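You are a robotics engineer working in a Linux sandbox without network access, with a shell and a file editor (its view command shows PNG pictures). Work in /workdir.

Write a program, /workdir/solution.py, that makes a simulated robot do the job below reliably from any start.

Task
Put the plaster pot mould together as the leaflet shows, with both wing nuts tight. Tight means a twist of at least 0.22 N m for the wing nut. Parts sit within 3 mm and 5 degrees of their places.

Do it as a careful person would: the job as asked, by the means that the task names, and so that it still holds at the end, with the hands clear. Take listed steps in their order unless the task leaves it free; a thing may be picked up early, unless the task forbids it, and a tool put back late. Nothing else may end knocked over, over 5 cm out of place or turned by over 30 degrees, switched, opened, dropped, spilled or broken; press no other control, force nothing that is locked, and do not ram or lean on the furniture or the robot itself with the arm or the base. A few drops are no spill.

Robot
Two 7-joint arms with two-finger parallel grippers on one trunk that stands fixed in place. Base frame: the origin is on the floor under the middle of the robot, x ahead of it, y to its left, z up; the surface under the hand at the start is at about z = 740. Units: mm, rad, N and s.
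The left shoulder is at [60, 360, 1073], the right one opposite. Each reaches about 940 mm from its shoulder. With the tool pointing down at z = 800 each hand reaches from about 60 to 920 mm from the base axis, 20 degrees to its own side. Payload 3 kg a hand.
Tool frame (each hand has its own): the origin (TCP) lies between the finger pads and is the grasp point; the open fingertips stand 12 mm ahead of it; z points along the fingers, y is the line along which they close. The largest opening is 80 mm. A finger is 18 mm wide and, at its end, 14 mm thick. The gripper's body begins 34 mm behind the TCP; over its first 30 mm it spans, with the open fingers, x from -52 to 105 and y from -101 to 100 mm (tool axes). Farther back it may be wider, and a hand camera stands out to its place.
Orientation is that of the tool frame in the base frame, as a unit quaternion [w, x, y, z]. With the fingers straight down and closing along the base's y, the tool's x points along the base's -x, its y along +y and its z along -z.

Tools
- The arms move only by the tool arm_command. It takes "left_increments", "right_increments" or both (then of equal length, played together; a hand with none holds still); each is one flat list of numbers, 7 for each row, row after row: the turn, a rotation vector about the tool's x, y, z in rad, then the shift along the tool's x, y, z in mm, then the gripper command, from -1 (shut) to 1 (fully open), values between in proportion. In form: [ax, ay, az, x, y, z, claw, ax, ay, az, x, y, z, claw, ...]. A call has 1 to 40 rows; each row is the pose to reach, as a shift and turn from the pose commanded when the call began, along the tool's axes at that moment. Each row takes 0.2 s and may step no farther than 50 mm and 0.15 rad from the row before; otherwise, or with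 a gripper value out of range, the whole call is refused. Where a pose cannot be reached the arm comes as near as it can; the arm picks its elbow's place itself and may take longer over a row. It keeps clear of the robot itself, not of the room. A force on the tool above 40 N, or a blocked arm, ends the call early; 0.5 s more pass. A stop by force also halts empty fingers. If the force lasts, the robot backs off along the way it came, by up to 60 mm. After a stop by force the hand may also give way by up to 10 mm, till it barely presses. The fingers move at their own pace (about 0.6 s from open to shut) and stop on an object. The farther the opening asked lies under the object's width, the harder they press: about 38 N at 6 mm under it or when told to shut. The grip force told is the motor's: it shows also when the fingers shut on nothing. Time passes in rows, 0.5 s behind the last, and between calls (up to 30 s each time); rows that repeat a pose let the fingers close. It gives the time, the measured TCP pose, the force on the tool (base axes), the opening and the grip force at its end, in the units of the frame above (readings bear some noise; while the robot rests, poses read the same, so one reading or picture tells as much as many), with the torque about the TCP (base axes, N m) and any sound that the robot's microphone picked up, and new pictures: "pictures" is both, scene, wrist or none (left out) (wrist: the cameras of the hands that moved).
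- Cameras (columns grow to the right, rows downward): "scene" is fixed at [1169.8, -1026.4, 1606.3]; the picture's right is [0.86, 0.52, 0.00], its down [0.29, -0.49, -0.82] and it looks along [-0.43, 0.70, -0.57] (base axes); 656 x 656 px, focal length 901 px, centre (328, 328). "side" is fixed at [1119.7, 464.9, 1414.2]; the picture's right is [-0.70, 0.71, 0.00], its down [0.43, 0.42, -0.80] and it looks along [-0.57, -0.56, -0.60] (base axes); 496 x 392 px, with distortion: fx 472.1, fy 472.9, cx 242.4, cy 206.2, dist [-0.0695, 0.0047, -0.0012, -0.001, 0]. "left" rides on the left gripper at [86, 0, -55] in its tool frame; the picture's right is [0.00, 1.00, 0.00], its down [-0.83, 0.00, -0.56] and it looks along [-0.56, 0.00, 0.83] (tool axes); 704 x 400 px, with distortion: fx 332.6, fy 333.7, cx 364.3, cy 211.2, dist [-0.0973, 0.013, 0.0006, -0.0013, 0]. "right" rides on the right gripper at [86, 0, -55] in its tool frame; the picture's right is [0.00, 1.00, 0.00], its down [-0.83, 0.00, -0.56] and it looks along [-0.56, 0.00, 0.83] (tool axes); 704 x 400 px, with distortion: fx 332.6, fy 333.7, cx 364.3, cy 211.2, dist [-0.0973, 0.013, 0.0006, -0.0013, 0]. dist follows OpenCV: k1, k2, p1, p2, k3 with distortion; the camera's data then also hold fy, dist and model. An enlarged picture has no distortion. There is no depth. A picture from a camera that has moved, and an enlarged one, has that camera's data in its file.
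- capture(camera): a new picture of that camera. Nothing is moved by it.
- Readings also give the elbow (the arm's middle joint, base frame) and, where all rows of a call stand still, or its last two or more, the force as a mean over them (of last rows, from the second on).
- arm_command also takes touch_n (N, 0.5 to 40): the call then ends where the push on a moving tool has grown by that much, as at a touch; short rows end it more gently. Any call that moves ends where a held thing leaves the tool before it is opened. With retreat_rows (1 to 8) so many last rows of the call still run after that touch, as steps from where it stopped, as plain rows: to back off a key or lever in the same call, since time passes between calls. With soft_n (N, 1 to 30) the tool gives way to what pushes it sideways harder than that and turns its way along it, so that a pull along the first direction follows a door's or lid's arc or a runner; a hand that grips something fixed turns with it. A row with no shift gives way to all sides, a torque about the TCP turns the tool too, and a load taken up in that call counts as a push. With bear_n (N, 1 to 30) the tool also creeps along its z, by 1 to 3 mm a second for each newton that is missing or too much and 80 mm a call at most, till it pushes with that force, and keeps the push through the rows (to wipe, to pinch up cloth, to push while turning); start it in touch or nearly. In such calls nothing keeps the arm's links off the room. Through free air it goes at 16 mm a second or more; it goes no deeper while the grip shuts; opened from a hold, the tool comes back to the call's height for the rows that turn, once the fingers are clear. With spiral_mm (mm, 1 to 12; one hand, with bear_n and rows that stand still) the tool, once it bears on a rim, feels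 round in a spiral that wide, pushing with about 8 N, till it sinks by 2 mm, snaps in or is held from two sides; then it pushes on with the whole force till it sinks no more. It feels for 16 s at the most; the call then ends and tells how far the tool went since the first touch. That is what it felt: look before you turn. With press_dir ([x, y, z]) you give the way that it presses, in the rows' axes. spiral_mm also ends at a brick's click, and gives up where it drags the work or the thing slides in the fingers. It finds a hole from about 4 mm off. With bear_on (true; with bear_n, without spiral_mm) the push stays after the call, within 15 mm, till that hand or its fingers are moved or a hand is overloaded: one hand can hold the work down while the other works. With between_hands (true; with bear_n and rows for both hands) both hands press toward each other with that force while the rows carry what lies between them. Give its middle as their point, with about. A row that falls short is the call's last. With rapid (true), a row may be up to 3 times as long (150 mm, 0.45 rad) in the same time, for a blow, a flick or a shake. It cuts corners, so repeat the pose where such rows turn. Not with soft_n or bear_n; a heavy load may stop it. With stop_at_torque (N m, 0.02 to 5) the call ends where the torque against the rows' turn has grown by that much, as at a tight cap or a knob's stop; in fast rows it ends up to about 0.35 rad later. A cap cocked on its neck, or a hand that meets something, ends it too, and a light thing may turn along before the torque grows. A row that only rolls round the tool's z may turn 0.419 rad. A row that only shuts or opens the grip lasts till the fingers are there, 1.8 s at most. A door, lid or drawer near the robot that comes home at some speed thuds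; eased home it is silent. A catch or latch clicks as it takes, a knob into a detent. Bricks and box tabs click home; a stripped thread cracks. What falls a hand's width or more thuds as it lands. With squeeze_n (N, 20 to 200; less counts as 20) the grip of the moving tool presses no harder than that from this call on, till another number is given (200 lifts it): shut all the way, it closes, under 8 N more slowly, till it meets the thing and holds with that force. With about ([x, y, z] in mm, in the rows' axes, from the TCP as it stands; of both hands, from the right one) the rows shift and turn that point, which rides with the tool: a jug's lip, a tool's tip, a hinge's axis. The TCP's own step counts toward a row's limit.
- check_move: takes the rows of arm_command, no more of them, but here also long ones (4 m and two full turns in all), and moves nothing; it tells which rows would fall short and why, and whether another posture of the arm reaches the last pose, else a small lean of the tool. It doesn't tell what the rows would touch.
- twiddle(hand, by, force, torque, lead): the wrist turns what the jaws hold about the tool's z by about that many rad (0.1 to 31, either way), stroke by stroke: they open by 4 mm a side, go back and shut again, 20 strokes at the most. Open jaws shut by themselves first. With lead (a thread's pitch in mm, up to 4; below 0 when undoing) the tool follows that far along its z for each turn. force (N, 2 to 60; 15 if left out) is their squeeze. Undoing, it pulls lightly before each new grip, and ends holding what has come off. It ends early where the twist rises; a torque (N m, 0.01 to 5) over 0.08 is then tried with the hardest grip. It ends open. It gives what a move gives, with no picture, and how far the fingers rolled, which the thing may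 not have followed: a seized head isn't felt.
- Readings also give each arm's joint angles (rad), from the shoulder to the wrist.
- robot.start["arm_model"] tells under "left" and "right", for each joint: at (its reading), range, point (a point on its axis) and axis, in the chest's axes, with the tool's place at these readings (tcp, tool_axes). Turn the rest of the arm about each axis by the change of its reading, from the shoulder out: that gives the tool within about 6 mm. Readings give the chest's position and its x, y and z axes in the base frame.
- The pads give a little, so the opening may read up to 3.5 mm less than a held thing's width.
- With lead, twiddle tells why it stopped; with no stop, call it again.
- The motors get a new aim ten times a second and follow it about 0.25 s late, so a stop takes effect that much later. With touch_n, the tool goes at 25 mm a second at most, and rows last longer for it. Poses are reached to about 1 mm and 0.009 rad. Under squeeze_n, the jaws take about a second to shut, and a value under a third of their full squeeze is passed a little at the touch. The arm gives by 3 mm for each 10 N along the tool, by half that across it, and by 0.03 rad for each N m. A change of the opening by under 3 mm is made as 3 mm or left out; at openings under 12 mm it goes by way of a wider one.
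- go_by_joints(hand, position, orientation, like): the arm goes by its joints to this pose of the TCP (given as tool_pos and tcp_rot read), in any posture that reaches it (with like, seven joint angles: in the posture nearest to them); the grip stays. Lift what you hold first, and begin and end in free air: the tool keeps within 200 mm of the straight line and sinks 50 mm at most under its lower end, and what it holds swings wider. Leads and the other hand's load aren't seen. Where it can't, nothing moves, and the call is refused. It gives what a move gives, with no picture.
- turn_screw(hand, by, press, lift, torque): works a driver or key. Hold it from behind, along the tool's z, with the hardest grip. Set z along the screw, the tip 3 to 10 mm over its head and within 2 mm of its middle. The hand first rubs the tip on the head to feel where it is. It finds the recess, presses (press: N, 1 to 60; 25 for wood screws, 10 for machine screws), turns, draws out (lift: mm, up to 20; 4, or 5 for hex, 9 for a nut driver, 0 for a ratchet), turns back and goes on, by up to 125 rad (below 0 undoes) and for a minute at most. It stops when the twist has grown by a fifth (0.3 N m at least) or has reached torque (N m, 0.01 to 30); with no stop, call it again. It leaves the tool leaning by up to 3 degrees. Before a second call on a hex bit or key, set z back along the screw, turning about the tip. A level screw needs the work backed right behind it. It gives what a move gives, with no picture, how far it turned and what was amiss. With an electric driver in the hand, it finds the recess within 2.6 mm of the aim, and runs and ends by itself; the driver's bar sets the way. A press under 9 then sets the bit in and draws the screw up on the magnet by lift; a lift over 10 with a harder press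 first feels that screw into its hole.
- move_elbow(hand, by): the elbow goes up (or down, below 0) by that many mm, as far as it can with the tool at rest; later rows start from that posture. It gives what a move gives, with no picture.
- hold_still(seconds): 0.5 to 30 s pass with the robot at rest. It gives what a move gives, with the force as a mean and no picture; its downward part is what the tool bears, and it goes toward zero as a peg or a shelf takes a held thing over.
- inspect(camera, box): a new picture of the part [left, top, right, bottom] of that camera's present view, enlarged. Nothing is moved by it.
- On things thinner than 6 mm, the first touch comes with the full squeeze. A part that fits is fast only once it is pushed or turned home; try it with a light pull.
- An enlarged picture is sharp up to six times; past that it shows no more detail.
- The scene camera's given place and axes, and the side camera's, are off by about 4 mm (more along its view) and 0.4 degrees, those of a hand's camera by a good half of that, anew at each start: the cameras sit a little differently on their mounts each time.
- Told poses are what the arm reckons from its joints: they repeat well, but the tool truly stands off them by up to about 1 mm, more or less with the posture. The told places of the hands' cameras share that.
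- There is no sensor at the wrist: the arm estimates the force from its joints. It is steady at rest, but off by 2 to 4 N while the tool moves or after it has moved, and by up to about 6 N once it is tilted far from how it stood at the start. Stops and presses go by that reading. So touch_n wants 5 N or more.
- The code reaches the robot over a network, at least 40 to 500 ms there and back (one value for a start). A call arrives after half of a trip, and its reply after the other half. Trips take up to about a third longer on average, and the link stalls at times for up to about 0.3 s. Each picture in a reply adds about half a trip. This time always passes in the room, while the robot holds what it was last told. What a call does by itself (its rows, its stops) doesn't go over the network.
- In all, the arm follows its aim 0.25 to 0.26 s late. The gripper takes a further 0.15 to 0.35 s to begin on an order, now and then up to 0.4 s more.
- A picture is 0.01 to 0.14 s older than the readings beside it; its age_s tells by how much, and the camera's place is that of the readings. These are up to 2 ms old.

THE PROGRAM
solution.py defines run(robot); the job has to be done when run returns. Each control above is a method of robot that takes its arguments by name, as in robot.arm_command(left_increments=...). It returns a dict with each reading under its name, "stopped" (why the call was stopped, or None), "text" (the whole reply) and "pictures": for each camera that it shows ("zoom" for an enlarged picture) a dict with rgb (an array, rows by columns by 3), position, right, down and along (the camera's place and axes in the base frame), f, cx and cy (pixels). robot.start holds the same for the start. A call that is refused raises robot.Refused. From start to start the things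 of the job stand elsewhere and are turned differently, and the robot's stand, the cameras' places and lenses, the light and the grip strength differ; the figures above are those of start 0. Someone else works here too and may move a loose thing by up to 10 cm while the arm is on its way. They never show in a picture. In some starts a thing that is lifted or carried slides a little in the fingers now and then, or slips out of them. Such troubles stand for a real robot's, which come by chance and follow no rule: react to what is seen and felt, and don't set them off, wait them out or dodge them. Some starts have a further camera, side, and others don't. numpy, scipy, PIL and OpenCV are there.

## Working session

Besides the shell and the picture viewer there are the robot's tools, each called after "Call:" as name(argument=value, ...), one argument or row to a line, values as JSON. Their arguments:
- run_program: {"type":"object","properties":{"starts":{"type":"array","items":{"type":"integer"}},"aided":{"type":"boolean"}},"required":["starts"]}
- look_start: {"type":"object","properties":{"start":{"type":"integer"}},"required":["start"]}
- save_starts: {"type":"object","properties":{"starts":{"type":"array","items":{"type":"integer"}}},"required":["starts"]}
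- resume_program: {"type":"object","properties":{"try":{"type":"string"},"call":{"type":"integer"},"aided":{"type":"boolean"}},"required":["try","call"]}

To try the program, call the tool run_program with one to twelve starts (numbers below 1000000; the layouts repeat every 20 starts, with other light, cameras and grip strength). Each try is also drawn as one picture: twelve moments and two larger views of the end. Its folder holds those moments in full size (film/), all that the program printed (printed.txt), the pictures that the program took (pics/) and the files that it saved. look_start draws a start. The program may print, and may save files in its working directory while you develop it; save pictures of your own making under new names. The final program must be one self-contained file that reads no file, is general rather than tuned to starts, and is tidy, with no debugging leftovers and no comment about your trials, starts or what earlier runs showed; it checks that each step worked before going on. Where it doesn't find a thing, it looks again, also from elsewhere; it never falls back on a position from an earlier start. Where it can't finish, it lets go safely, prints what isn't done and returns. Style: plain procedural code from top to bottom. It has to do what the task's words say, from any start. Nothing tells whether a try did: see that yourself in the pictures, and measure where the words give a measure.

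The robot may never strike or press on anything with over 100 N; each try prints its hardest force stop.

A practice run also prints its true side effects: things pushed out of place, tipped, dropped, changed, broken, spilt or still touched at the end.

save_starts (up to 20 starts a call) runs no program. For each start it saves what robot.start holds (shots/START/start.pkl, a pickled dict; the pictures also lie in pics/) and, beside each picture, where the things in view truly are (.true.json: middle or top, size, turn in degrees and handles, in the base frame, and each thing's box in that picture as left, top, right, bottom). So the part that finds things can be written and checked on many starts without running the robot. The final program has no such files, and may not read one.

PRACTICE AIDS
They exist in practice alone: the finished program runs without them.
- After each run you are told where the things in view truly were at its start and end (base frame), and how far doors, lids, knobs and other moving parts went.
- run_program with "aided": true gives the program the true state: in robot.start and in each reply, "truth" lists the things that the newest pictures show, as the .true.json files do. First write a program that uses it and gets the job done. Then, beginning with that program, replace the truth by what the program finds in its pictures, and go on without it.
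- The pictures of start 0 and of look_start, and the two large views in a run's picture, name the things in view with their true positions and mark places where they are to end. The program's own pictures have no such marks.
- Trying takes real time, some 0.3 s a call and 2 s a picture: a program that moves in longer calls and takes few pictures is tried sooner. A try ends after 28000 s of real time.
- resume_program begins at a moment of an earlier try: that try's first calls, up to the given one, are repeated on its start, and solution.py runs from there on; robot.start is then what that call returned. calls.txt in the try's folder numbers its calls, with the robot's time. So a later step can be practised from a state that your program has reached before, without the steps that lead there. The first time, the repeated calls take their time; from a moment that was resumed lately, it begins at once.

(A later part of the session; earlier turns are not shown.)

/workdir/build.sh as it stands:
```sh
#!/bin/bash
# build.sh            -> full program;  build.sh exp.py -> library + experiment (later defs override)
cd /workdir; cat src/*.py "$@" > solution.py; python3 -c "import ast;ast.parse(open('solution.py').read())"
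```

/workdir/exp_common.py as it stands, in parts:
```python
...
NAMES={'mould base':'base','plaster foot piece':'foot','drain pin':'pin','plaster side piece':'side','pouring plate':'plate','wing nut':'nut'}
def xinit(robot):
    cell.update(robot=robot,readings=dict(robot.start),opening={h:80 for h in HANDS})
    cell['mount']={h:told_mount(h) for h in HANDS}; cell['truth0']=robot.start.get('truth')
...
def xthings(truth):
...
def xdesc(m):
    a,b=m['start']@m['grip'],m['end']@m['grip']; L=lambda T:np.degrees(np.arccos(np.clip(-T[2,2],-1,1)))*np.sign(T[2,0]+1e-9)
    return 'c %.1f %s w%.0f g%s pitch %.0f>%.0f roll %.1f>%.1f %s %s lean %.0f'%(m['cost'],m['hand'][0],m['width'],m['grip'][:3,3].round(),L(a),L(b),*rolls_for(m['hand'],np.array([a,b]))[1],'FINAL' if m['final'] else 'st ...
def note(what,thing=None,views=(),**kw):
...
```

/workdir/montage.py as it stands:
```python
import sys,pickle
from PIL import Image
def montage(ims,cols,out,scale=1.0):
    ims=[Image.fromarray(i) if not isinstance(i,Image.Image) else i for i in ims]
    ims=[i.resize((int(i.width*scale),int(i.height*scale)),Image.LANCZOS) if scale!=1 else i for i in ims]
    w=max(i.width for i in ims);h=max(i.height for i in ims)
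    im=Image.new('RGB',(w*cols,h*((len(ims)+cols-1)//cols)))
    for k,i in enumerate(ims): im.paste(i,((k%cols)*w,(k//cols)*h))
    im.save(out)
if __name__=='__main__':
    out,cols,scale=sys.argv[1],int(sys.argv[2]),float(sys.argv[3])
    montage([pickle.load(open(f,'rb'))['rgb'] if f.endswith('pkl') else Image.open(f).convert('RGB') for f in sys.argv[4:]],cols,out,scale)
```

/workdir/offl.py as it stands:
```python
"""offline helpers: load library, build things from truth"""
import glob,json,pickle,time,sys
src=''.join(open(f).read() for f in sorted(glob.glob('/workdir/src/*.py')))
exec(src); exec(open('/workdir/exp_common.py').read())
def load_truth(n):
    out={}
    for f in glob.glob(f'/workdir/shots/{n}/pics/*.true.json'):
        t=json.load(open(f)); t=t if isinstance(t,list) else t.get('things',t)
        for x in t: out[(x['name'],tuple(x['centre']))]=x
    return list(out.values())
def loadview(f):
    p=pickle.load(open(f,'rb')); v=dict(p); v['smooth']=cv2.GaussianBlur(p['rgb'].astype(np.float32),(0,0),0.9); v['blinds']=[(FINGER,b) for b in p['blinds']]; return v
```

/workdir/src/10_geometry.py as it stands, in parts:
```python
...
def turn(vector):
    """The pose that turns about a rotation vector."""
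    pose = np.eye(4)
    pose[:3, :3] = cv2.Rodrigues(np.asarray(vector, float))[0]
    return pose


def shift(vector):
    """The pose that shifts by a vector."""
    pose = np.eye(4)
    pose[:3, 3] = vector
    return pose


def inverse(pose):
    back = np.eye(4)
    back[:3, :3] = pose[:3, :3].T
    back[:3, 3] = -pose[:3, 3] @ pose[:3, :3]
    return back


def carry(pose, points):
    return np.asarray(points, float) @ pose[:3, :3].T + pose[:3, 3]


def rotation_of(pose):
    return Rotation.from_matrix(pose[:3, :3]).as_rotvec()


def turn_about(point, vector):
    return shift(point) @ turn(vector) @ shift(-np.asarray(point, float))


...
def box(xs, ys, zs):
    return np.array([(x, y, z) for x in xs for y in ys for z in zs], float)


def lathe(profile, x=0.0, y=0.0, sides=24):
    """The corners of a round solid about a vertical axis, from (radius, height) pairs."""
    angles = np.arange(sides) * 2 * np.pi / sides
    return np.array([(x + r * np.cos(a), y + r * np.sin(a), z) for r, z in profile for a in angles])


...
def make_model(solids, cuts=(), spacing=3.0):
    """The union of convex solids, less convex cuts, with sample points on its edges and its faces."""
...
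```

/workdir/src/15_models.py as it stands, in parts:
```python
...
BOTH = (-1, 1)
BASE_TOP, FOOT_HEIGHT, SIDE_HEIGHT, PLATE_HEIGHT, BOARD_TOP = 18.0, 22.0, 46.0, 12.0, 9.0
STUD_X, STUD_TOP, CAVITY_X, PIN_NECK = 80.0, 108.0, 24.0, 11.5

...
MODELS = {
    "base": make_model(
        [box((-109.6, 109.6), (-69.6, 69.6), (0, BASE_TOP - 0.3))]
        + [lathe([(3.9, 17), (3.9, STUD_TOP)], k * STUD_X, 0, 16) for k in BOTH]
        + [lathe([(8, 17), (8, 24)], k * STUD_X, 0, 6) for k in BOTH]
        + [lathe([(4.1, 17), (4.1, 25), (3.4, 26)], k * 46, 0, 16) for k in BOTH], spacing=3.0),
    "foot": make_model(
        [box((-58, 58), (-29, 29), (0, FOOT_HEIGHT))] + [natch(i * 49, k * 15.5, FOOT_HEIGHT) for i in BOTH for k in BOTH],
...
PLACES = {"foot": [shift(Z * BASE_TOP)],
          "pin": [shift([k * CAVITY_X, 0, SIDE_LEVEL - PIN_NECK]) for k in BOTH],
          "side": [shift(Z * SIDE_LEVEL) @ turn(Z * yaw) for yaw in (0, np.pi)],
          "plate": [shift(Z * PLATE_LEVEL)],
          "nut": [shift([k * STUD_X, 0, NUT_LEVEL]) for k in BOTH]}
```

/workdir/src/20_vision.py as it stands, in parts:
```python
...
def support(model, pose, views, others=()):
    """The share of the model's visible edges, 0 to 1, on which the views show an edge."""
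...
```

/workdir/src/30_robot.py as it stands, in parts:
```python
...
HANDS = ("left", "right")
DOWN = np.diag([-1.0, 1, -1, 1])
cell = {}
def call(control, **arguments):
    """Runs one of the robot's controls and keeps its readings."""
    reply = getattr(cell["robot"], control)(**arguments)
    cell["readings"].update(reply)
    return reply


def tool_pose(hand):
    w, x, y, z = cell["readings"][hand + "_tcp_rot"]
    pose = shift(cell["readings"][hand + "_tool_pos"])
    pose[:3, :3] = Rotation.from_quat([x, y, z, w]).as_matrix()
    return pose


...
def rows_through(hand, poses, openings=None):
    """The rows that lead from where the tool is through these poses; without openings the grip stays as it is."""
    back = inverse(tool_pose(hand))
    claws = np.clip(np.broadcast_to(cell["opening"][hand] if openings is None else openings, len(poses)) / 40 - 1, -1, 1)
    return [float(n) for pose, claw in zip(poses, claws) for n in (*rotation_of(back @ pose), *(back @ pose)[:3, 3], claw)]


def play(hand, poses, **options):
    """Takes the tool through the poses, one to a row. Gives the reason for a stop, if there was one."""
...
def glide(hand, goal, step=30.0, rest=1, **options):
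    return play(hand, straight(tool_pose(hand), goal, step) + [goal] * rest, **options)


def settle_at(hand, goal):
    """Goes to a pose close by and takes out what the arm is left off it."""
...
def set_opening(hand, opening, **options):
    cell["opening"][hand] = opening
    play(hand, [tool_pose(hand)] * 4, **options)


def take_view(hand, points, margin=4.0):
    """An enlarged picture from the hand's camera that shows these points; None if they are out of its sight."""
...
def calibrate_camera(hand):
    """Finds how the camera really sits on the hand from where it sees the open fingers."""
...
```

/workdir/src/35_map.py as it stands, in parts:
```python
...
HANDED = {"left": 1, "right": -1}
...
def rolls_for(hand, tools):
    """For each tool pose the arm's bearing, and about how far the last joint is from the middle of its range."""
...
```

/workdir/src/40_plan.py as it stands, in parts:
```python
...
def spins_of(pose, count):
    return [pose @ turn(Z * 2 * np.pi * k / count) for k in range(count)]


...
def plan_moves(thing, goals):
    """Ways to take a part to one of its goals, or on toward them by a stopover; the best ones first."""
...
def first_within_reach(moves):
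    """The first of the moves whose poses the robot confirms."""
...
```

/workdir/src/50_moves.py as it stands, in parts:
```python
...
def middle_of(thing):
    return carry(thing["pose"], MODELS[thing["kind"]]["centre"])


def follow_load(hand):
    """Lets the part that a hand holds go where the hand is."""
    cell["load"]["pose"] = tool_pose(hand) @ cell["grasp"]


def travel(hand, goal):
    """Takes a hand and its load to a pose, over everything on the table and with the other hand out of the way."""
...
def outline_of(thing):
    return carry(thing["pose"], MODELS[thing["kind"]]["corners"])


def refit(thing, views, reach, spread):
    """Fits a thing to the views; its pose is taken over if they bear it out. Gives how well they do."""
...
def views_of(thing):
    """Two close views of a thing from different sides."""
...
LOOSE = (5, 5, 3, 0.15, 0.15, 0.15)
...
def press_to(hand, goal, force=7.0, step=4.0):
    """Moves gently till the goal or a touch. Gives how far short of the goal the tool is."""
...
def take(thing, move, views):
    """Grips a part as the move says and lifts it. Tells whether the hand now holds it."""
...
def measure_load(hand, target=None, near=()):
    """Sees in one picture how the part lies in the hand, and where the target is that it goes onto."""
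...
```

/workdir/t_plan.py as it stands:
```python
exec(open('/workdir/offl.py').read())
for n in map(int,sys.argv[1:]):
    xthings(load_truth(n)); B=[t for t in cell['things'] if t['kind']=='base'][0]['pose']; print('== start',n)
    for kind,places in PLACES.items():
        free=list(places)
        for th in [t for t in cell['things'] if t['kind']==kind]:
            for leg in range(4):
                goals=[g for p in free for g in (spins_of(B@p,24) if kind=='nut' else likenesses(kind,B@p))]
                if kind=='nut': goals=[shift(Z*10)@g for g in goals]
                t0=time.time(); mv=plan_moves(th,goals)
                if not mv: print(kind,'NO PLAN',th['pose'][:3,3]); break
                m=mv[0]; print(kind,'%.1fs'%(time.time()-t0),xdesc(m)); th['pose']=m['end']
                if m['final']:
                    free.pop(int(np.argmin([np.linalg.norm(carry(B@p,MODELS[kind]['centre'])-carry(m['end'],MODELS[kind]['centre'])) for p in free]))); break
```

View /workdir/tmp/a.png

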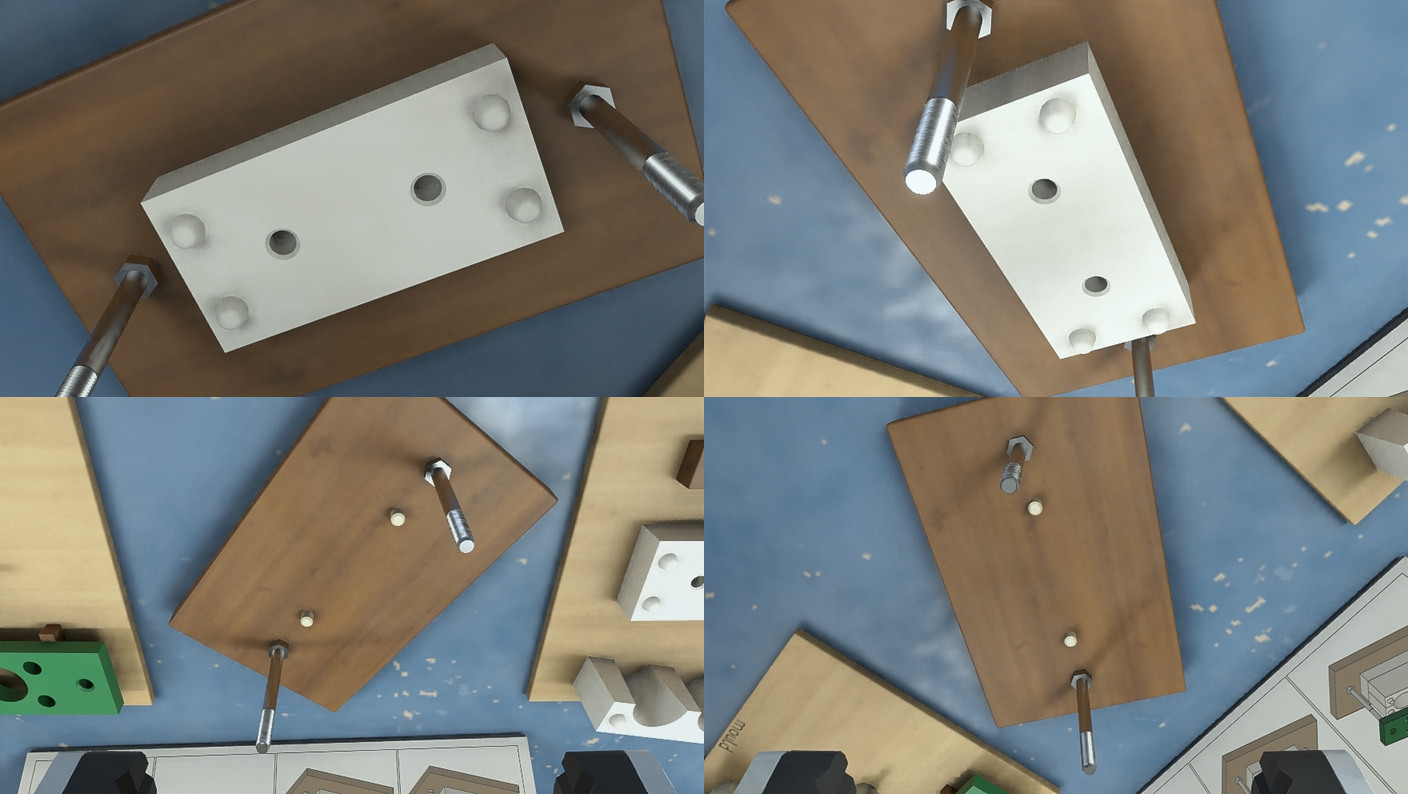

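```bash
cd /workdir; cat > t_base.py <<'E'
exec(open('/workdir/offl.py').read())
R='runs/008_start5/'
vs=[loadview(R+f) for f in('n001_0_base.pkl','n001_1_base.pkl')]
P=dict(z0=0,h=19,b=1,w=70,l=110,top=108,tip=2.5,tr=2.9,sr=3.9,ph=27,hh=25,px=46)
def mk(p):
    return make_model([box((-p['l'],p['l']),(-p['w'],p['w']),(p['z0'],p['h']))]
        +[lathe([(p['sr'],17),(p['sr'],p['top']-p['tip'])],k*80,0,12) for k in BOTH]+[lathe([(p['tr'],100),(p['tr'],p['top'])],k*80,0,16) for k in BOTH]+[lathe([(8,17),(8,p['hh'])],k*80,0,6) for k in BOTH]+[lathe([(4.1,17),(4.1,p['ph']-1),(3.4,p['ph'])],k*p['px'],0,16) for k in BOTH])
T=shift([650.6,59.7,739.6])@turn(Z*np.radians(-37.55))
for k,rng in (('z0',np.arange(-2,5.1,1)),('h',np.arange(16,22,.5)),('top',np.arange(106,111,.5)),('ph',np.arange(25,31,.5)),('hh',np.arange(22,28,.5)),('w',np.arange(68.5,71,.25)),('l',np.arange(108.5,111,.25))):
    out=[]
    for x in rng:
        m=mk({**P,k:x}); out.append(support(m,T,vs))
    print(k,dict(zip(rng.tolist(),np.round(out,3).tolist()))); P[k]=rng[np.argmax(out)]
print(P)
im=vs[0]['rgb']; print(vs[0]['f'],vs[0]['camera'][:3,3])
E
python3 t_base.py
```

```text
z0 {-2.0: 0.599, -1.0: 0.618, 0.0: 0.639, 1.0: 0.656, 2.0: 0.667, 3.0: 0.669, 4.0: 0.66, 5.0: 0.645}
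h {16.0: 0.534, 16.5: 0.566, 17.0: 0.598, 17.5: 0.637, 18.0: 0.658, 18.5: 0.669, 19.0: 0.669, 19.5: 0.657, 20.0: 0.64, 20.5: 0.619, 21.0: 0.601, 21.5: 0.589}
top {106.0: 0.661, 106.5: 0.663, 107.0: 0.665, 107.5: 0.668, 108.0: 0.669, 108.5: 0.667, 109.0: 0.663, 109.5: 0.659, 110.0: 0.654, 110.5: 0.653}
ph {25.0: 0.657, 25.5: 0.662, 26.0: 0.666, 26.5: 0.669, 27.0: 0.669, 27.5: 0.667, 28.0: 0.663, 28.5: 0.657, 29.0: 0.652, 29.5: 0.647, 30.0: 0.644, 30.5: 0.641}
hh {22.0: 0.665, 22.5: 0.664, 23.0: 0.661, 23.5: 0.663, 24.0: 0.664, 24.5: 0.669, 25.0: 0.669, 25.5: 0.669, 26.0: 0.666, 26.5: 0.666, 27.0: 0.665, 27.5: 0.665}
w {68.5: 0.543, 68.75: 0.578, 69.0: 0.613, 69.25: 0.645, 69.5: 0.667, 69.75: 0.677, 70.0: 0.669, 70.25: 0.65, 70.5: 0.619, 70.75: 0.583}
l {108.5: 0.675, 108.75: 0.689, 109.0: 0.7, 109.25: 0.703, 109.5: 0.7, 109.75: 0.691, 110.0: 0.677, 110.25: 0.658, 110.5: 0.642, 110.75: 0.625}
{'z0': np.float64(3.0), 'h': np.float64(18.5), 'b': 1, 'w': np.float64(69.75), 'l': np.float64(109.25), 'top': np.float64(108.0), 'tip': 2.5, 'tr': 2.9, 'sr': 3.9, 'ph': np.float64(27.0), 'hh': np.float64(25.0), 'px': 46}
480.0 [ 434.11   60.03 1051.68]
```

```bash
cd /workdir; python3 - <<'E'
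p='/workdir/src/15_models.py'; s=open(p).read()
s=s.replace('= 18.0, 22.0, 46.0, 12.0, 9.0','= 20.0, 22.0, 46.0, 12.0, 9.0').replace('24.0, 11.5','24.0, 11.7')
a=s.index('        [box((-109.6'); b=s.index('    "foot": make_model')
s=s[:a]+'''        [box((-109.5, 109.5), (-69.7, 69.7), (2.5, BASE_TOP - 1))]
        + [lathe(profile, k * STUD_X, 0, sides) for k in BOTH for profile, sides in (
            ([(8, 18), (8, 25)], 6), ([(3.9, 18), (3.9, STUD_TOP - 2.5)], 16), ([(2.9, 100), (2.9, STUD_TOP)], 16))]
        + [lathe([(4.1, 18), (4.1, 26), (3.4, 27)], k * 46, 0, 16) for k in BOTH]),
'''+s[b:]
open(p,'w').write(s)
E
cat >> exp_common.py <<'E'
def xresume(robot):
    pics={h:robot.capture(camera=h) for h in (*HANDS,'scene')}
    robot.start.update(robot.hold_still(seconds=0.5)); robot.start['pictures']={h:pics[h]['pictures'][h] for h in HANDS}
    xinit(robot); seen={}
    for p in pics.values():
        for t in p.get('truth',[]): seen[(t['name'],tuple(t['centre']))]=t
    xthings(list(seen.values())); cell.update(load=None,busy=None)
E
cat > exp3.py <<'E'
def run(robot):
    xresume(robot); h='right'; cell['busy']=h
    travel(h,shift([620,HANDED[h]*330,1050])@DOWN@turn(Y*.44)); print('cal %.2f'%calibrate_camera(h))
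    base=[t for t in cell['things'] if t['kind']=='base'][0]; plate=[t for t in cell['things'] if t['kind']=='plate'][0]
    v=views_of(base); note('base',base,v,q=refit(base,v,3,(5,5,3,.005,.005,.05))); note('plate',plate,v,q=refit(plate,v,2,(5,5,3,.005,.005,.05)))
    for th,place,limit in zip([t for t in cell['things'] if t['kind']=='nut'],PLACES['nut'],(0.25,0.5)):
        v=views_of(th); note('seen',th,v,q=refit(th,v,4,LOOSE))
        m=first_within_reach([m for m in plan_moves(th,spins_of(shift(Z*8)@base['pose']@place,24)) if m['hand']==h]); print(xdesc(m))
        if not take(th,m,v): print('take failed'); return
        spins=spins_of(inverse(base['pose'])@m['end'],24)
        rel=spins[int(np.argmin(np.abs(HANDED[h]*rolls_for(h,base['pose']@np.array(spins)@m['grip'])[1]-np.pi/2)))]
        travel(h,shift(Z*8)@base['pose']@rel@inverse(cell['grasp']))
        near=[carry(m['end'],box((-15,15),(-15,15),(-8,)))]
        measure_load(h,base,near); goal=base['pose']@rel@inverse(cell['grasp'])
        settle_at(h,shift(Z*3)@goal); s=press_to(h,shift(-Z*8)@goal,5,2); follow_load(h); note('touch',th,hand=h)
        axis=(base['pose']@place)[:3,3]; start=tool_pose(h); z0=start[2,3]; cell['load']=None
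        for k in range(16):
            T=tool_pose(h); way=[turn_about(axis,-Z*np.pi*(i+1)/12)@T for i in range(12)]
            r=call('arm_command',**{h+'_increments':rows_through(h,way+way[-1:])},bear_n=4,stop_at_torque=limit)
            follow=tool_pose(h)@cell['grasp']; th['pose']=follow
            note('stroke',hand=h,turned=-rotation_of(tool_pose(h)@inverse(T))[2],s=r['stopped'],q7=r[h+'_joint angles'][6])
            if r['stopped']: print(r['text'][-700:])
            v=take_view(h,outline_of(th),margin=8); q=refit(th,[v],2,(1,1,2,.03,.03,.1)); note('   nut',th,[v],q=q)
            if r['stopped']: break
            T=tool_pose(h); set_opening(h,56); up=shift([0,0,th['pose'][2,3]+14.3-start[2,3]])@start
            play(h,[shift(Z*1)@turn_about(axis,Z*np.pi*(i+1)/8)@T for i in range(8)]); settle_at(h,up); set_opening(h,0); cell['grasp']=inverse(tool_pose(h))@turn_about(axis,Z*np.pi)@th['pose']
        note('hold',hand=h,T=np.array(call('hold_still',seconds=1)[h+'_wrist_torque']))
        set_opening(h,40); note('open',hand=h,T=np.array(call('hold_still',seconds=1)[h+'_wrist_torque'])); glide(h,shift(Z*40)@tool_pose(h))
        v=views_of(th); note('end',th,v,q=refit(th,v,3,LOOSE))
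    v=views_of(base); note('base',base,v,q=refit(base,v,3,(5,5,3,.005,.005,.05)))
E
./build.sh exp_common.py exp3.py
```

```text
(no output)
```

Call:
resume_program(
  try="008_start5",
  call=188,
  aided=true,
)

```text
start 5: the program ran to its end; ended at 345 s after 18 calls; force stops 0; side effects: none; picture: runs/009_start5/film.png
truly, at the start (base frame, mm): mould base middle [650.0, 60.0, 794.0], turned -37.0 degrees; plaster foot piece middle [655.0, 300.0, 763.0], turned -90.0 degrees; drain pin middle [541.0, 337.0, 764.0], turned -172.0 degrees; plaster side piece middle [757.0, 290.0, 775.0], turned -100.0 degrees; drain pin middle [608.0, 390.0, 764.0], turned 58.0 degrees; plaster side piece middle [552.0, -301.0, 775.0], turned -117.0 degrees; pouring plate middle [734.0, -203.0, 767.0], turned -91.0 degrees; wing nut middle [653.0, -188.0, 760.0], turned -105.0 degrees; wing nut middle [708.0, -345.0, 751.0], turned 145.0 degrees; ware board middle [660.0, 300.0, 752.0], turned -90.0 degrees; ware board middle [659.0, -201.0, 750.0], turned -91.0 degrees
truly, at the end (base frame, mm): mould base middle [650.0, 60.0, 794.0], turned -37.0 degrees; plaster foot piece middle [650.0, 60.0, 774.0], turned 143.0 degrees; drain pin middle [631.0, 75.0, 785.0], turned -36.0 degrees; plaster side piece middle [659.0, 72.0, 808.0], turned -37.0 degrees; drain pin middle [669.0, 45.0, 785.0], turned 171.0 degrees; plaster side piece middle [641.0, 49.0, 808.0], turned 143.0 degrees; pouring plate middle [650.0, 61.0, 834.0], turned 143.0 degrees; wing nut middle [575.0, -240.0, 760.0], turned -111.0 degrees; wing nut middle [708.0, -345.0, 751.0], turned 145.0 degrees; ware board middle [659.0, -201.0, 750.0], turned -91.0 degrees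; tea towel middle [633.0, -504.0, 758.0], its own corners [[626.0, -491.0, 741.0], [580.0, -596.0, 745.0], [589.0, -589.0, 754.0], [741.0, -428.0, 741.0]], 30% lying open; leaflet middle [928.0, 2.0, 873.0], turned -88.0 degrees; ware board middle [660.0, 300.0, 752.0], turned -90.0 degrees
cal 0.72
1 base base [649.25  59.18 739.01] yaw -37.6 lean 0.0 q 0.71
2 plate plate [649.64  60.41 826.94] yaw 142.3 lean 0.3 q 0.8
3 seen nut [ 653.98 -188.7   746.28] yaw -105.8 lean 2.0 q 0.45
c 2.2 r w19 g[ 0.  0. 17.] pitch -2>0 roll -0.2>-0.7 FINAL [586. 108. 847.] lean 0
take failed
```

```bash
cd /workdir; cat >> exp_common.py <<'E'
def xupdate(th):
    c=[t for t in call('capture',camera='scene')['truth'] if NAMES.get(t['name'])==th['kind']]
    t=min(c,key=lambda t:np.linalg.norm(t['centre']-middle_of(th)))
    th['pose']=shift(t['centre'])@turn(Z*np.radians(t['yaw']))@shift(-MODELS[th['kind']]['centre'])
E
python3 - <<'E'
s=open('/workdir/exp3.py').read()
s=s.replace("        v=views_of(th); note('seen'","        v=views_of(th); xupdate(th); v=views_of(th); note('seen'")
open('/workdir/exp3.py','w').write(s)
E
./build.sh exp_common.py exp3.py
```

```text
(no output)
```

Call:
resume_program(
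  try="008_start5",
  call=188,
  aided=true,
)

```text
start 5: the program ran to its end; ended at 353 s after 23 calls; force stops 0; side effects: none; picture: runs/010_start5/film.png
truly, at the start (base frame, mm): mould base middle [650.0, 60.0, 794.0], turned -37.0 degrees; plaster foot piece middle [655.0, 300.0, 763.0], turned -90.0 degrees; drain pin middle [541.0, 337.0, 764.0], turned -172.0 degrees; plaster side piece middle [757.0, 290.0, 775.0], turned -100.0 degrees; drain pin middle [608.0, 390.0, 764.0], turned 58.0 degrees; plaster side piece middle [552.0, -301.0, 775.0], turned -117.0 degrees; pouring plate middle [734.0, -203.0, 767.0], turned -91.0 degrees; wing nut middle [653.0, -188.0, 760.0], turned -105.0 degrees; wing nut middle [708.0, -345.0, 751.0], turned 145.0 degrees; ware board middle [660.0, 300.0, 752.0], turned -90.0 degrees; ware board middle [659.0, -201.0, 750.0], turned -91.0 degrees
truly, at the end (base frame, mm): mould base middle [650.0, 60.0, 794.0], turned -37.0 degrees; plaster foot piece middle [650.0, 60.0, 774.0], turned 143.0 degrees; plaster side piece middle [659.0, 72.0, 808.0], turned -37.0 degrees; plaster side piece middle [641.0, 49.0, 808.0], turned 143.0 degrees; pouring plate middle [650.0, 61.0, 834.0], turned 143.0 degrees; wing nut middle [575.0, -240.0, 760.0], turned -111.0 degrees; wing nut middle [708.0, -345.0, 751.0], turned 145.0 degrees; ware board middle [659.0, -201.0, 750.0], turned -91.0 degrees; tea towel middle [633.0, -504.0, 758.0], its own corners [[626.0, -491.0, 741.0], [580.0, -596.0, 745.0], [589.0, -589.0, 754.0], [741.0, -428.0, 741.0]], 30% lying open; leaflet middle [928.0, 2.0, 873.0], turned -88.0 degrees; ware board middle [660.0, 300.0, 752.0], turned -90.0 degrees
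cal 0.71
1 base base [649.32  59.16 739.19] yaw -37.6 lean 0.1 q 0.72
2 plate plate [649.75  60.36 827.04] yaw 142.3 lean 0.3 q 0.81
3 seen nut [ 653. -188.  749.] yaw -105.0 lean 0.0 q 0.38
c 1.7 r w19 g[ 0.  0. 14.] pitch 0>-0 roll -0.2>-0.7 FINAL [586. 108. 847.] lean 0
take failed
```

```bash
cd /workdir; cut -c1-420 runs/010_start5/printed.txt | head -60
```

```text
cal 0.71
1 base base [649.32  59.16 739.19] yaw -37.6 lean 0.1 q 0.72
2 plate plate [649.75  60.36 827.04] yaw 142.3 lean 0.3 q 0.81
3 seen nut [ 653. -188.  749.] yaw -105.0 lean 0.0 q 0.38
c 1.7 r w19 g[ 0.  0. 14.] pitch 0>-0 roll -0.2>-0.7 FINAL [586. 108. 847.] lean 0
take failed
```

```bash
cd /workdir; python3 - <<'E'
s=open('/workdir/exp3.py').read()
a=s.index("        v=views_of(th); xupdate"); b=s.index("        spins=")
s=s[:a]+'''        for attempt in range(3):
            xupdate(th); v=views_of(th); note('seen',th,v,q=refit(th,v,4,LOOSE))
            m=first_within_reach([m for m in plan_moves(th,spins_of(shift(Z*8)@base['pose']@place,24)) if m['hand']==h]); print(xdesc(m))
            if take(th,m,v): break
        else: print('take failed'); return
'''+s[b:]
open('/workdir/exp3.py','w').write(s)
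E
./build.sh exp_common.py exp3.py
```

```text
(no output)
```

Call:
resume_program(
  try="008_start5",
  call=188,
  aided=true,
)

```text
start 5: the program crashed; ended at 488 s after 106 calls; force stops 0; side effects: none; picture: runs/011_start5/film.png
truly, at the start (base frame, mm): mould base middle [650.0, 60.0, 794.0], turned -37.0 degrees; plaster foot piece middle [655.0, 300.0, 763.0], turned -90.0 degrees; drain pin middle [541.0, 337.0, 764.0], turned -172.0 degrees; plaster side piece middle [757.0, 290.0, 775.0], turned -100.0 degrees; drain pin middle [608.0, 390.0, 764.0], turned 58.0 degrees; plaster side piece middle [552.0, -301.0, 775.0], turned -117.0 degrees; pouring plate middle [734.0, -203.0, 767.0], turned -91.0 degrees; wing nut middle [653.0, -188.0, 760.0], turned -105.0 degrees; wing nut middle [708.0, -345.0, 751.0], turned 145.0 degrees; ware board middle [660.0, 300.0, 752.0], turned -90.0 degrees; ware board middle [659.0, -201.0, 750.0], turned -91.0 degrees
truly, at the end (base frame, mm): mould base middle [651.0, 59.0, 794.0], turned -37.0 degrees; plaster foot piece middle [651.0, 60.0, 774.0], turned 143.0 degrees; plaster side piece middle [660.0, 71.0, 808.0], turned -37.0 degrees; drain pin middle [670.0, 45.0, 785.0], turned 179.0 degrees; plaster side piece middle [642.0, 48.0, 808.0], turned 143.0 degrees; pouring plate middle [651.0, 60.0, 834.0], turned 143.0 degrees; wing nut middle [587.0, 108.0, 858.0], turned -35.0 degrees; wing nut middle [714.0, 11.0, 855.0], turned 157.0 degrees; leaflet middle [928.0, 2.0, 873.0], turned -88.0 degrees; ware board middle [659.0, -201.0, 750.0], turned -91.0 degrees; ware board middle [660.0, 300.0, 752.0], turned -90.0 degrees
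   0.6 -0.1] Tz -0.15 gap 40.0 T [-0.13  0.2  -0.15]
14 end nut [586.99 107.74 849.52] yaw -54.5 lean 0.3 q 0.33
15 seen nut [ 707.43 -346.59  738.26] yaw 144.8 lean 0.3 q 0.49
c 2.6 r w19 g[ 0.  0. 17.] pitch 0>-0 roll 1.4>-0.9 FINAL [714.  10. 847.] lean 0
16 hover nut [ 706.72 -345.54  739.78] yaw 144.7 lean 0.6
17 gripped p [ 707.1 -345.1  756.7] F [0.4 1.1 0.4] Tz -0.01 gap 16.3 short 0.42 width 19.0
18 load nut [714.04   9.43 855.48] yaw -23.3 lean 0.5 q 0.65
19 target base [650.74  59.   739.91] yaw -37.5 lean 0.1 q 0.72
20 touch nut [714.25  10.14 849.08] yaw -22.5 lean 0.5 p [713.4  10.4 865. ] F [0.1 0.3 0.6] Tz 0.12 gap 16.3
21 stroke p [715.1   9.9 864.7] F [-3.1 -0.1  3.7] Tz -0.02 gap 16.3 turned -3.13 s None q7 0.88
22    nut nut [712.36  10.98 847.73] yaw 156.9 lean 0.6 q 0.61
23 stroke p [716.1  10.  862.3] F [-0.5  1.9  3. ] Tz 0.10 gap 16.6 turned -3.14 s None q7 0.87
24    nut nut [712.26  11.42 847.18] yaw 157.2 lean 0.6 q 0.64
25 stroke p [715.2   9.6 860.8] F [-2.5 -2.2  2.2] Tz 0.13 gap 16.6 turned -3.14 s None q7 0.87
26    nut nut [712.09  10.76 846.41] yaw 157.0 lean 0.7 q 0.61
27 stroke p [715.    9.7 859.8] F [-3.6 -3.3  4.3] Tz -0.01 gap 16.6 turned -3.14 s None q7 0.87
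28    nut nut [712.02  10.8  845.81] yaw 156.9 lean 0.5 q 0.61
29 stroke p [716.    9.8 859.7] F [ 0.7 -2.8  5.2] Tz 0.08 gap 16.6 turned -3.14 s None q7 0.88
30    nut nut [712.62  10.94 845.18] yaw 157.0 lean 0.6 q 0.63
Traceback (most recent call last):
  File "solution.py", line 1083, in run
    play(h,[shift(Z*1)@turn_about(axis,Z*np.pi*(i+1)/8)@T for i in range(8)]); settle_at(h,up); set_opening(h,0); cell['grasp']=inverse(tool_pose(h))@turn_about(axis,Z*np.pi)@th['pose']
    ~~~~^^^^^^^^^^^^^^^^^^^^^^^^^^^^^^^^^^^^^^^^^^^^^^^^^^^^^^^^^^^^^^^^^^^^^
  File "solution.py", line 439, in play
    reply = call("arm_command", **{hand + "_increments": rows_through(hand, poses[first:first + 40])}, **options)
  File "solution.py", line 409, in call
    reply = getattr(cell["robot"], control)(**arguments)
Refused: row 1 steps farther than a row can; nothing moved
```

```bash
cd /workdir; cut -c1-420 runs/011_start5/printed.txt | head -56
```

```text
cal 0.71
1 base base [649.34  59.4  738.94] yaw -37.8 lean 0.2 q 0.64
2 plate plate [649.99  60.32 826.81] yaw 142.2 lean 0.3 q 0.75
3 seen nut [ 653. -188.  749.] yaw -105.0 lean 0.0 q 0.36
c 1.7 r w19 g[ 0.  0. 14.] pitch 0>-0 roll -0.2>-0.7 FINAL [586. 108. 847.] lean 0
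4 seen nut [ 575.66 -241.04  746.71] yaw -111.4 lean 1.9 q 0.45
c 2.1 r w19 g[ 0.  0. 17.] pitch -2>-0 roll -0.2>-0.7 FINAL [586. 108. 847.] lean 0
5 hover nut [ 575.25 -241.2   747.53] yaw -111.6 lean 2.0
6 gripped p [ 575.7 -241.9  765. ] F [ 0.   1.1 -1.8] Tz -0.03 gap 16.6 short 1.12 width 19.0
7 load nut [588.64 108.43 857.55] yaw -6.7 lean 1.1 q 0.66
8 target base [650.08  59.05 738.93] yaw -37.8 lean 0.2 q 0.48
9 touch nut [586.64 107.86 849.22] yaw -8.2 lean 0.4 p [585.  107.9 864.8] F [1.4 0.9 1. ] Tz -0.19 gap 15.9
10 stroke p [585.9 109.  865.1] F [ 1.3 -1.1  1. ] Tz -0.16 gap 15.2 turned 0.81 s stopped in row 4 (right hand): the torque grew by the amount asked; the commanded pose is now the measured one q7 -1.23
 angles: [-0.195, -0.363, -0.122, 2.4, -0.054, 1.101, -0.286]
left_elbow: [22.8, 362.9, 1397.1]
right_tool_pos: [585.9, 109.0, 865.1]
right_tcp_rot: [-0.011, 0.884, -0.467, -0.006]
right_wrist_force: [1.3, -1.1, 1.0]
right_wrist_torque: [-0.11, 0.21, -0.16]
right_finger_gap: 15.2
right_grip_force: 34.0
right_joint angles: [0.344, 0.773, 0.466, 1.56, -0.391, 0.885, -1.229]
right_elbow: [304.9, -233.2, 1247.9]
right joints allow a turn about the tool's z of: [3.84, -2.618]
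chest position: [-0.1, 0.2, 1072.9]
chest axes: [[1.0, 0.0, 0.0001], [0.0, 1.0, -0.0001], [-0.0001, 0.0001, 1.0]]
stopped in row 4 (right hand): the torque grew by the amount asked; the commanded pose is now the measured one
11    nut nut [586.99 107.74 849.52] yaw -54.5 lean 0.3 q 0.11
12 hold p [585.9 108.9 865.1] F [1.1 0.2 0.1] Tz -0.17 gap 15.2 T [-0.15  0.23 -0.17]
13 open p [585.9 109.  865.1] F [ 1.   0.6 -0.1] Tz -0.15 gap 40.0 T [-0.13  0.2  -0.15]
14 end nut [586.99 107.74 849.52] yaw -54.5 lean 0.3 q 0.33
15 seen nut [ 707.43 -346.59  738.26] yaw 144.8 lean 0.3 q 0.49
c 2.6 r w19 g[ 0.  0. 17.] pitch 0>-0 roll 1.4>-0.9 FINAL [714.  10. 847.] lean 0
16 hover nut [ 706.72 -345.54  739.78] yaw 144.7 lean 0.6
17 gripped p [ 707.1 -345.1  756.7] F [0.4 1.1 0.4] Tz -0.01 gap 16.3 short 0.42 width 19.0
18 load nut [714.04   9.43 855.48] yaw -23.3 lean 0.5 q 0.65
19 target base [650.74  59.   739.91] yaw -37.5 lean 0.1 q 0.72
20 touch nut [714.25  10.14 849.08] yaw -22.5 lean 0.5 p [713.4  10.4 865. ] F [0.1 0.3 0.6] Tz 0.12 gap 16.3
21 stroke p [715.1   9.9 864.7] F [-3.1 -0.1  3.7] Tz -0.02 gap 16.3 turned -3.13 s None q7 0.88
22    nut nut [712.36  10.98 847.73] yaw 156.9 lean 0.6 q 0.61
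23 stroke p [716.1  10.  862.3] F [-0.5  1.9  3. ] Tz 0.10 gap 16.6 turned -3.14 s None q7 0.87
24    nut nut [712.26  11.42 847.18] yaw 157.2 lean 0.6 q 0.64
25 stroke p [715.2   9.6 860.8] F [-2.5 -2.2  2.2] Tz 0.13 gap 16.6 turned -3.14 s None q7 0.87
26    nut nut [712.09  10.76 846.41] yaw 157.0 lean 0.7 q 0.61
27 stroke p [715.    9.7 859.8] F [-3.6 -3.3  4.3] Tz -0.01 gap 16.6 turned -3.14 s None q7 0.87
28    nut nut [712.02  10.8  845.81] yaw 156.9 lean 0.5 q 0.61
29 stroke p [716.    9.8 859.7] F [ 0.7 -2.8  5.2] Tz 0.08 gap 16.6 turned -3.14 s None q7 0.88
30    nut nut [712.62  10.94 845.18] yaw 157.0 lean 0.6 q 0.63
Traceback (most recent call last):
  File "solution.py", line 1083, in run
    play(h,[shift(Z*1)@turn_about(axis,Z*np.pi*(i+1)/8)@T for i in range(8)]); settle_at(h,up); set_opening(h,0); cell['grasp']=inverse(tool_pose(h))@turn_about(axis,Z*np.pi)@th['pose']
    ~~~~^^^^^^^^^^^^^^^^^^^^^^^^^^^^^^^^^^^^^^^^^^^^^^^^^^^^^^^^^^^^^^^^^^^^^
```

```bash
cd /workdir; tail -3 runs/011_start5/calls.txt
cat > exp4.py <<'E'
def run(robot):
    xresume(robot); h='right'; cell['busy']=h; cell['opening'][h]=56
    axis=np.array([714.6,10.3,0]); T=tool_pose(h); yaw=np.arctan2((T@DOWN)[1,0],(T@DOWN)[0,0])
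    z=844+14.3; limits=[0.6,0.6,1.0,1.5]
    def roll(a,n,**o):
        claw=cell['opening'][h]/40-1
        return call('arm_command',**{h+'_increments':[x for i in list(range(1,n+1))+[n] for x in (0,0,a*i/n,0,0,0,claw)]},**o)
    start=lambda:shift(axis+Z*z)@turn(Z*(yaw+np.pi))@DOWN
    set_opening(h,56); roll(-np.pi,8)
    for k in range(9):
        settle_at(h,start()); set_opening(h,0); note('shut',hand=h); T=tool_pose(h)
        r=roll(np.pi,12 if k<5 else 30,stop_at_torque=limits[0])
        note('stroke',hand=h,turned=rotation_of(inverse(T)@tool_pose(h))[2],s=bool(r['stopped']),sound=r.get('sound'))
        if r['stopped']:
            print(r['text'][-200:].replace('\n',' '))
            for lim in limits:
                T=tool_pose(h); r=roll(0.6,20,stop_at_torque=lim)
                note('more',hand=h,lim=lim,turned=rotation_of(inverse(T)@tool_pose(h))[2],s=bool(r['stopped']),keys=[k for k in r if 'sound' in k or 'hear' in k])
                note(' hold',hand=h,T=np.array(call('hold_still',seconds=.5)[h+'_wrist_torque']))
                cv2.imwrite('t%d.png'%cell['n'],take_view(h,axis+box((-25,25),(-25,25),(838,862)))['rgb'][...,::-1])
                print([(t['name'][:5],t['centre'],t['yaw'],{k:v for k,v in t.items() if k not in('name','centre','yaw','size','tilt','foot_top_z','box')}) for t in cell['readings']['truth'] if t['name'] in('wing nut','mould base')])
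            break
        z=max(z-.625,854.3); set_opening(h,56); roll(-np.pi,8)
    set_opening(h,50); note('open',hand=h); glide(h,shift(Z*80)@tool_pose(h))
E
./build.sh exp_common.py exp4.py
```

```text
291 485.6 s arm_command
292 485.7 s inspect
293 487.6 s arm_command
```

Call:
resume_program(
  try="011_start5",
  call=293,
  aided=true,
)

```text
start 5: the program ran to its end; ended at 615 s after 71 calls; force stops 32, the hardest at 71 N; side effects: none; picture: runs/012_start5/film.png
truly, at the start (base frame, mm): mould base middle [650.0, 60.0, 794.0], turned -37.0 degrees; plaster foot piece middle [655.0, 300.0, 763.0], turned -90.0 degrees; drain pin middle [541.0, 337.0, 764.0], turned -172.0 degrees; plaster side piece middle [757.0, 290.0, 775.0], turned -100.0 degrees; drain pin middle [608.0, 390.0, 764.0], turned 58.0 degrees; plaster side piece middle [552.0, -301.0, 775.0], turned -117.0 degrees; pouring plate middle [734.0, -203.0, 767.0], turned -91.0 degrees; wing nut middle [653.0, -188.0, 760.0], turned -105.0 degrees; wing nut middle [708.0, -345.0, 751.0], turned 145.0 degrees; ware board middle [660.0, 300.0, 752.0], turned -90.0 degrees; ware board middle [659.0, -201.0, 750.0], turned -91.0 degrees
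truly, at the end (base frame, mm): mould base middle [650.0, 60.0, 794.0], turned -37.0 degrees; plaster foot piece middle [650.0, 60.0, 774.0], turned 143.0 degrees; plaster side piece middle [659.0, 72.0, 808.0], turned -37.0 degrees; plaster side piece middle [641.0, 49.0, 808.0], turned 143.0 degrees; pouring plate middle [650.0, 61.0, 834.0], turned 143.0 degrees; wing nut middle [562.0, 29.0, 754.0], turned -14.0 degrees; wing nut middle [708.0, -345.0, 751.0], turned 145.0 degrees; ware board middle [660.0, 300.0, 752.0], turned -90.0 degrees
1 shut p [208.8 103.  737.4] F [-0.1 -0.7 -0.8] Tz -0.16 gap 0.0
2 stroke p [209.4 102.3 737.7] F [0.4 1.  1. ] Tz 0.05 gap 0.0 turned 0.48 s False sound None
3 shut p [211.   97.4 741.9] F [ 0.4  0.9 -1.6] Tz 0.04 gap 0.0
4 stroke p [211.   97.  741.8] F [ 0.6  1.1 -1.9] Tz 0.04 gap 0.0 turned -3.14 s False sound None
5 shut p [212.1  91.8 744.8] F [0.  1.8 0. ] Tz 0.03 gap 0.0
6 stroke p [211.9  91.7 745. ] F [ 0.7  0.4 -0.6] Tz 0.02 gap 0.0 turned 2.84 s False sound None
7 shut p [210.6  86.5 747.2] F [ 0.2  1.2 -0.5] Tz -0.03 gap 0.0
8 stroke p [210.4  86.9 746.7] F [0.5 2.  1. ] Tz -0.16 gap 0.0 turned -3.14 s False sound None
9 shut p [211.5  81.4 749.4] F [ 0.4  1.  -0.7] Tz 0.04 gap 0.0
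10 stroke p [211.7  81.7 749.4] F [ 1.1  1.7 -0.3] Tz 0.09 gap 0.0 turned -3.14 s False sound None
11 shut p [210.7  76.7 751.4] F [ 1.1  1.1 -0.7] Tz 0.08 gap 0.0
12 stroke p [210.9  76.9 751.7] F [0.7 0.3 0.6] Tz -0.05 gap 0.0 turned 3.14 s False sound None
13 shut p [211.2  72.1 754.2] F [ 0.3  1.4 -0.8] Tz -0.12 gap 0.0
14 stroke p [212.2  72.  754.3] F [ 1.2  0.5 -0.1] Tz -0.10 gap 0.0 turned 3.14 s False sound None
15 shut p [214.8  67.9 756.2] F [-1.4  0.7 -1.1] Tz 0.07 gap 0.0
16 stroke p [214.5  68.1 756.2] F [ 0.   0.4 -0.5] Tz -0.11 gap 0.0 turned -3.14 s False sound None
17 shut p [216.1  63.4 757.5] F [0.9 2.1 0.1] Tz 0.00 gap 0.0
18 stroke p [216.1  63.7 757.6] F [ 0.2  0.1 -0.4] Tz -0.08 gap 0.0 turned 3.14 s False sound None
19 open p [215.2  63.3 758.2] F [-3.6 -3.6  4.2] Tz 0.08 gap 49.2
```

```bash
cd /workdir; cut -c1-220 runs/012_start5/printed.txt | head -18
```

```text
1 shut p [208.8 103.  737.4] F [-0.1 -0.7 -0.8] Tz -0.16 gap 0.0
2 stroke p [209.4 102.3 737.7] F [0.4 1.  1. ] Tz 0.05 gap 0.0 turned 0.48 s False sound None
3 shut p [211.   97.4 741.9] F [ 0.4  0.9 -1.6] Tz 0.04 gap 0.0
4 stroke p [211.   97.  741.8] F [ 0.6  1.1 -1.9] Tz 0.04 gap 0.0 turned -3.14 s False sound None
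5 shut p [212.1  91.8 744.8] F [0.  1.8 0. ] Tz 0.03 gap 0.0
6 stroke p [211.9  91.7 745. ] F [ 0.7  0.4 -0.6] Tz 0.02 gap 0.0 turned 2.84 s False sound None
7 shut p [210.6  86.5 747.2] F [ 0.2  1.2 -0.5] Tz -0.03 gap 0.0
8 stroke p [210.4  86.9 746.7] F [0.5 2.  1. ] Tz -0.16 gap 0.0 turned -3.14 s False sound None
9 shut p [211.5  81.4 749.4] F [ 0.4  1.  -0.7] Tz 0.04 gap 0.0
10 stroke p [211.7  81.7 749.4] F [ 1.1  1.7 -0.3] Tz 0.09 gap 0.0 turned -3.14 s False sound None
11 shut p [210.7  76.7 751.4] F [ 1.1  1.1 -0.7] Tz 0.08 gap 0.0
12 stroke p [210.9  76.9 751.7] F [0.7 0.3 0.6] Tz -0.05 gap 0.0 turned 3.14 s False sound None
13 shut p [211.2  72.1 754.2] F [ 0.3  1.4 -0.8] Tz -0.12 gap 0.0
14 stroke p [212.2  72.  754.3] F [ 1.2  0.5 -0.1] Tz -0.10 gap 0.0 turned 3.14 s False sound None
15 shut p [214.8  67.9 756.2] F [-1.4  0.7 -1.1] Tz 0.07 gap 0.0
16 stroke p [214.5  68.1 756.2] F [ 0.   0.4 -0.5] Tz -0.11 gap 0.0 turned -3.14 s False sound None
17 shut p [216.1  63.4 757.5] F [0.9 2.1 0.1] Tz 0.00 gap 0.0
18 stroke p [216.1  63.7 757.6] F [ 0.2  0.1 -0.4] Tz -0.08 gap 0.0 turned 3.14 s False sound None
```

```bash
cd /workdir; R=runs/011_start5; python3 montage.py tmp/m.png 2 0.9 $R/n004_0_nut.png $R/n004_1_nut.png $R/n016_0_nut.png $R/n018_0_nut.png $R/n030_0_nut.png $R/n014_0_nut.png
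```

```text
(no output)
```

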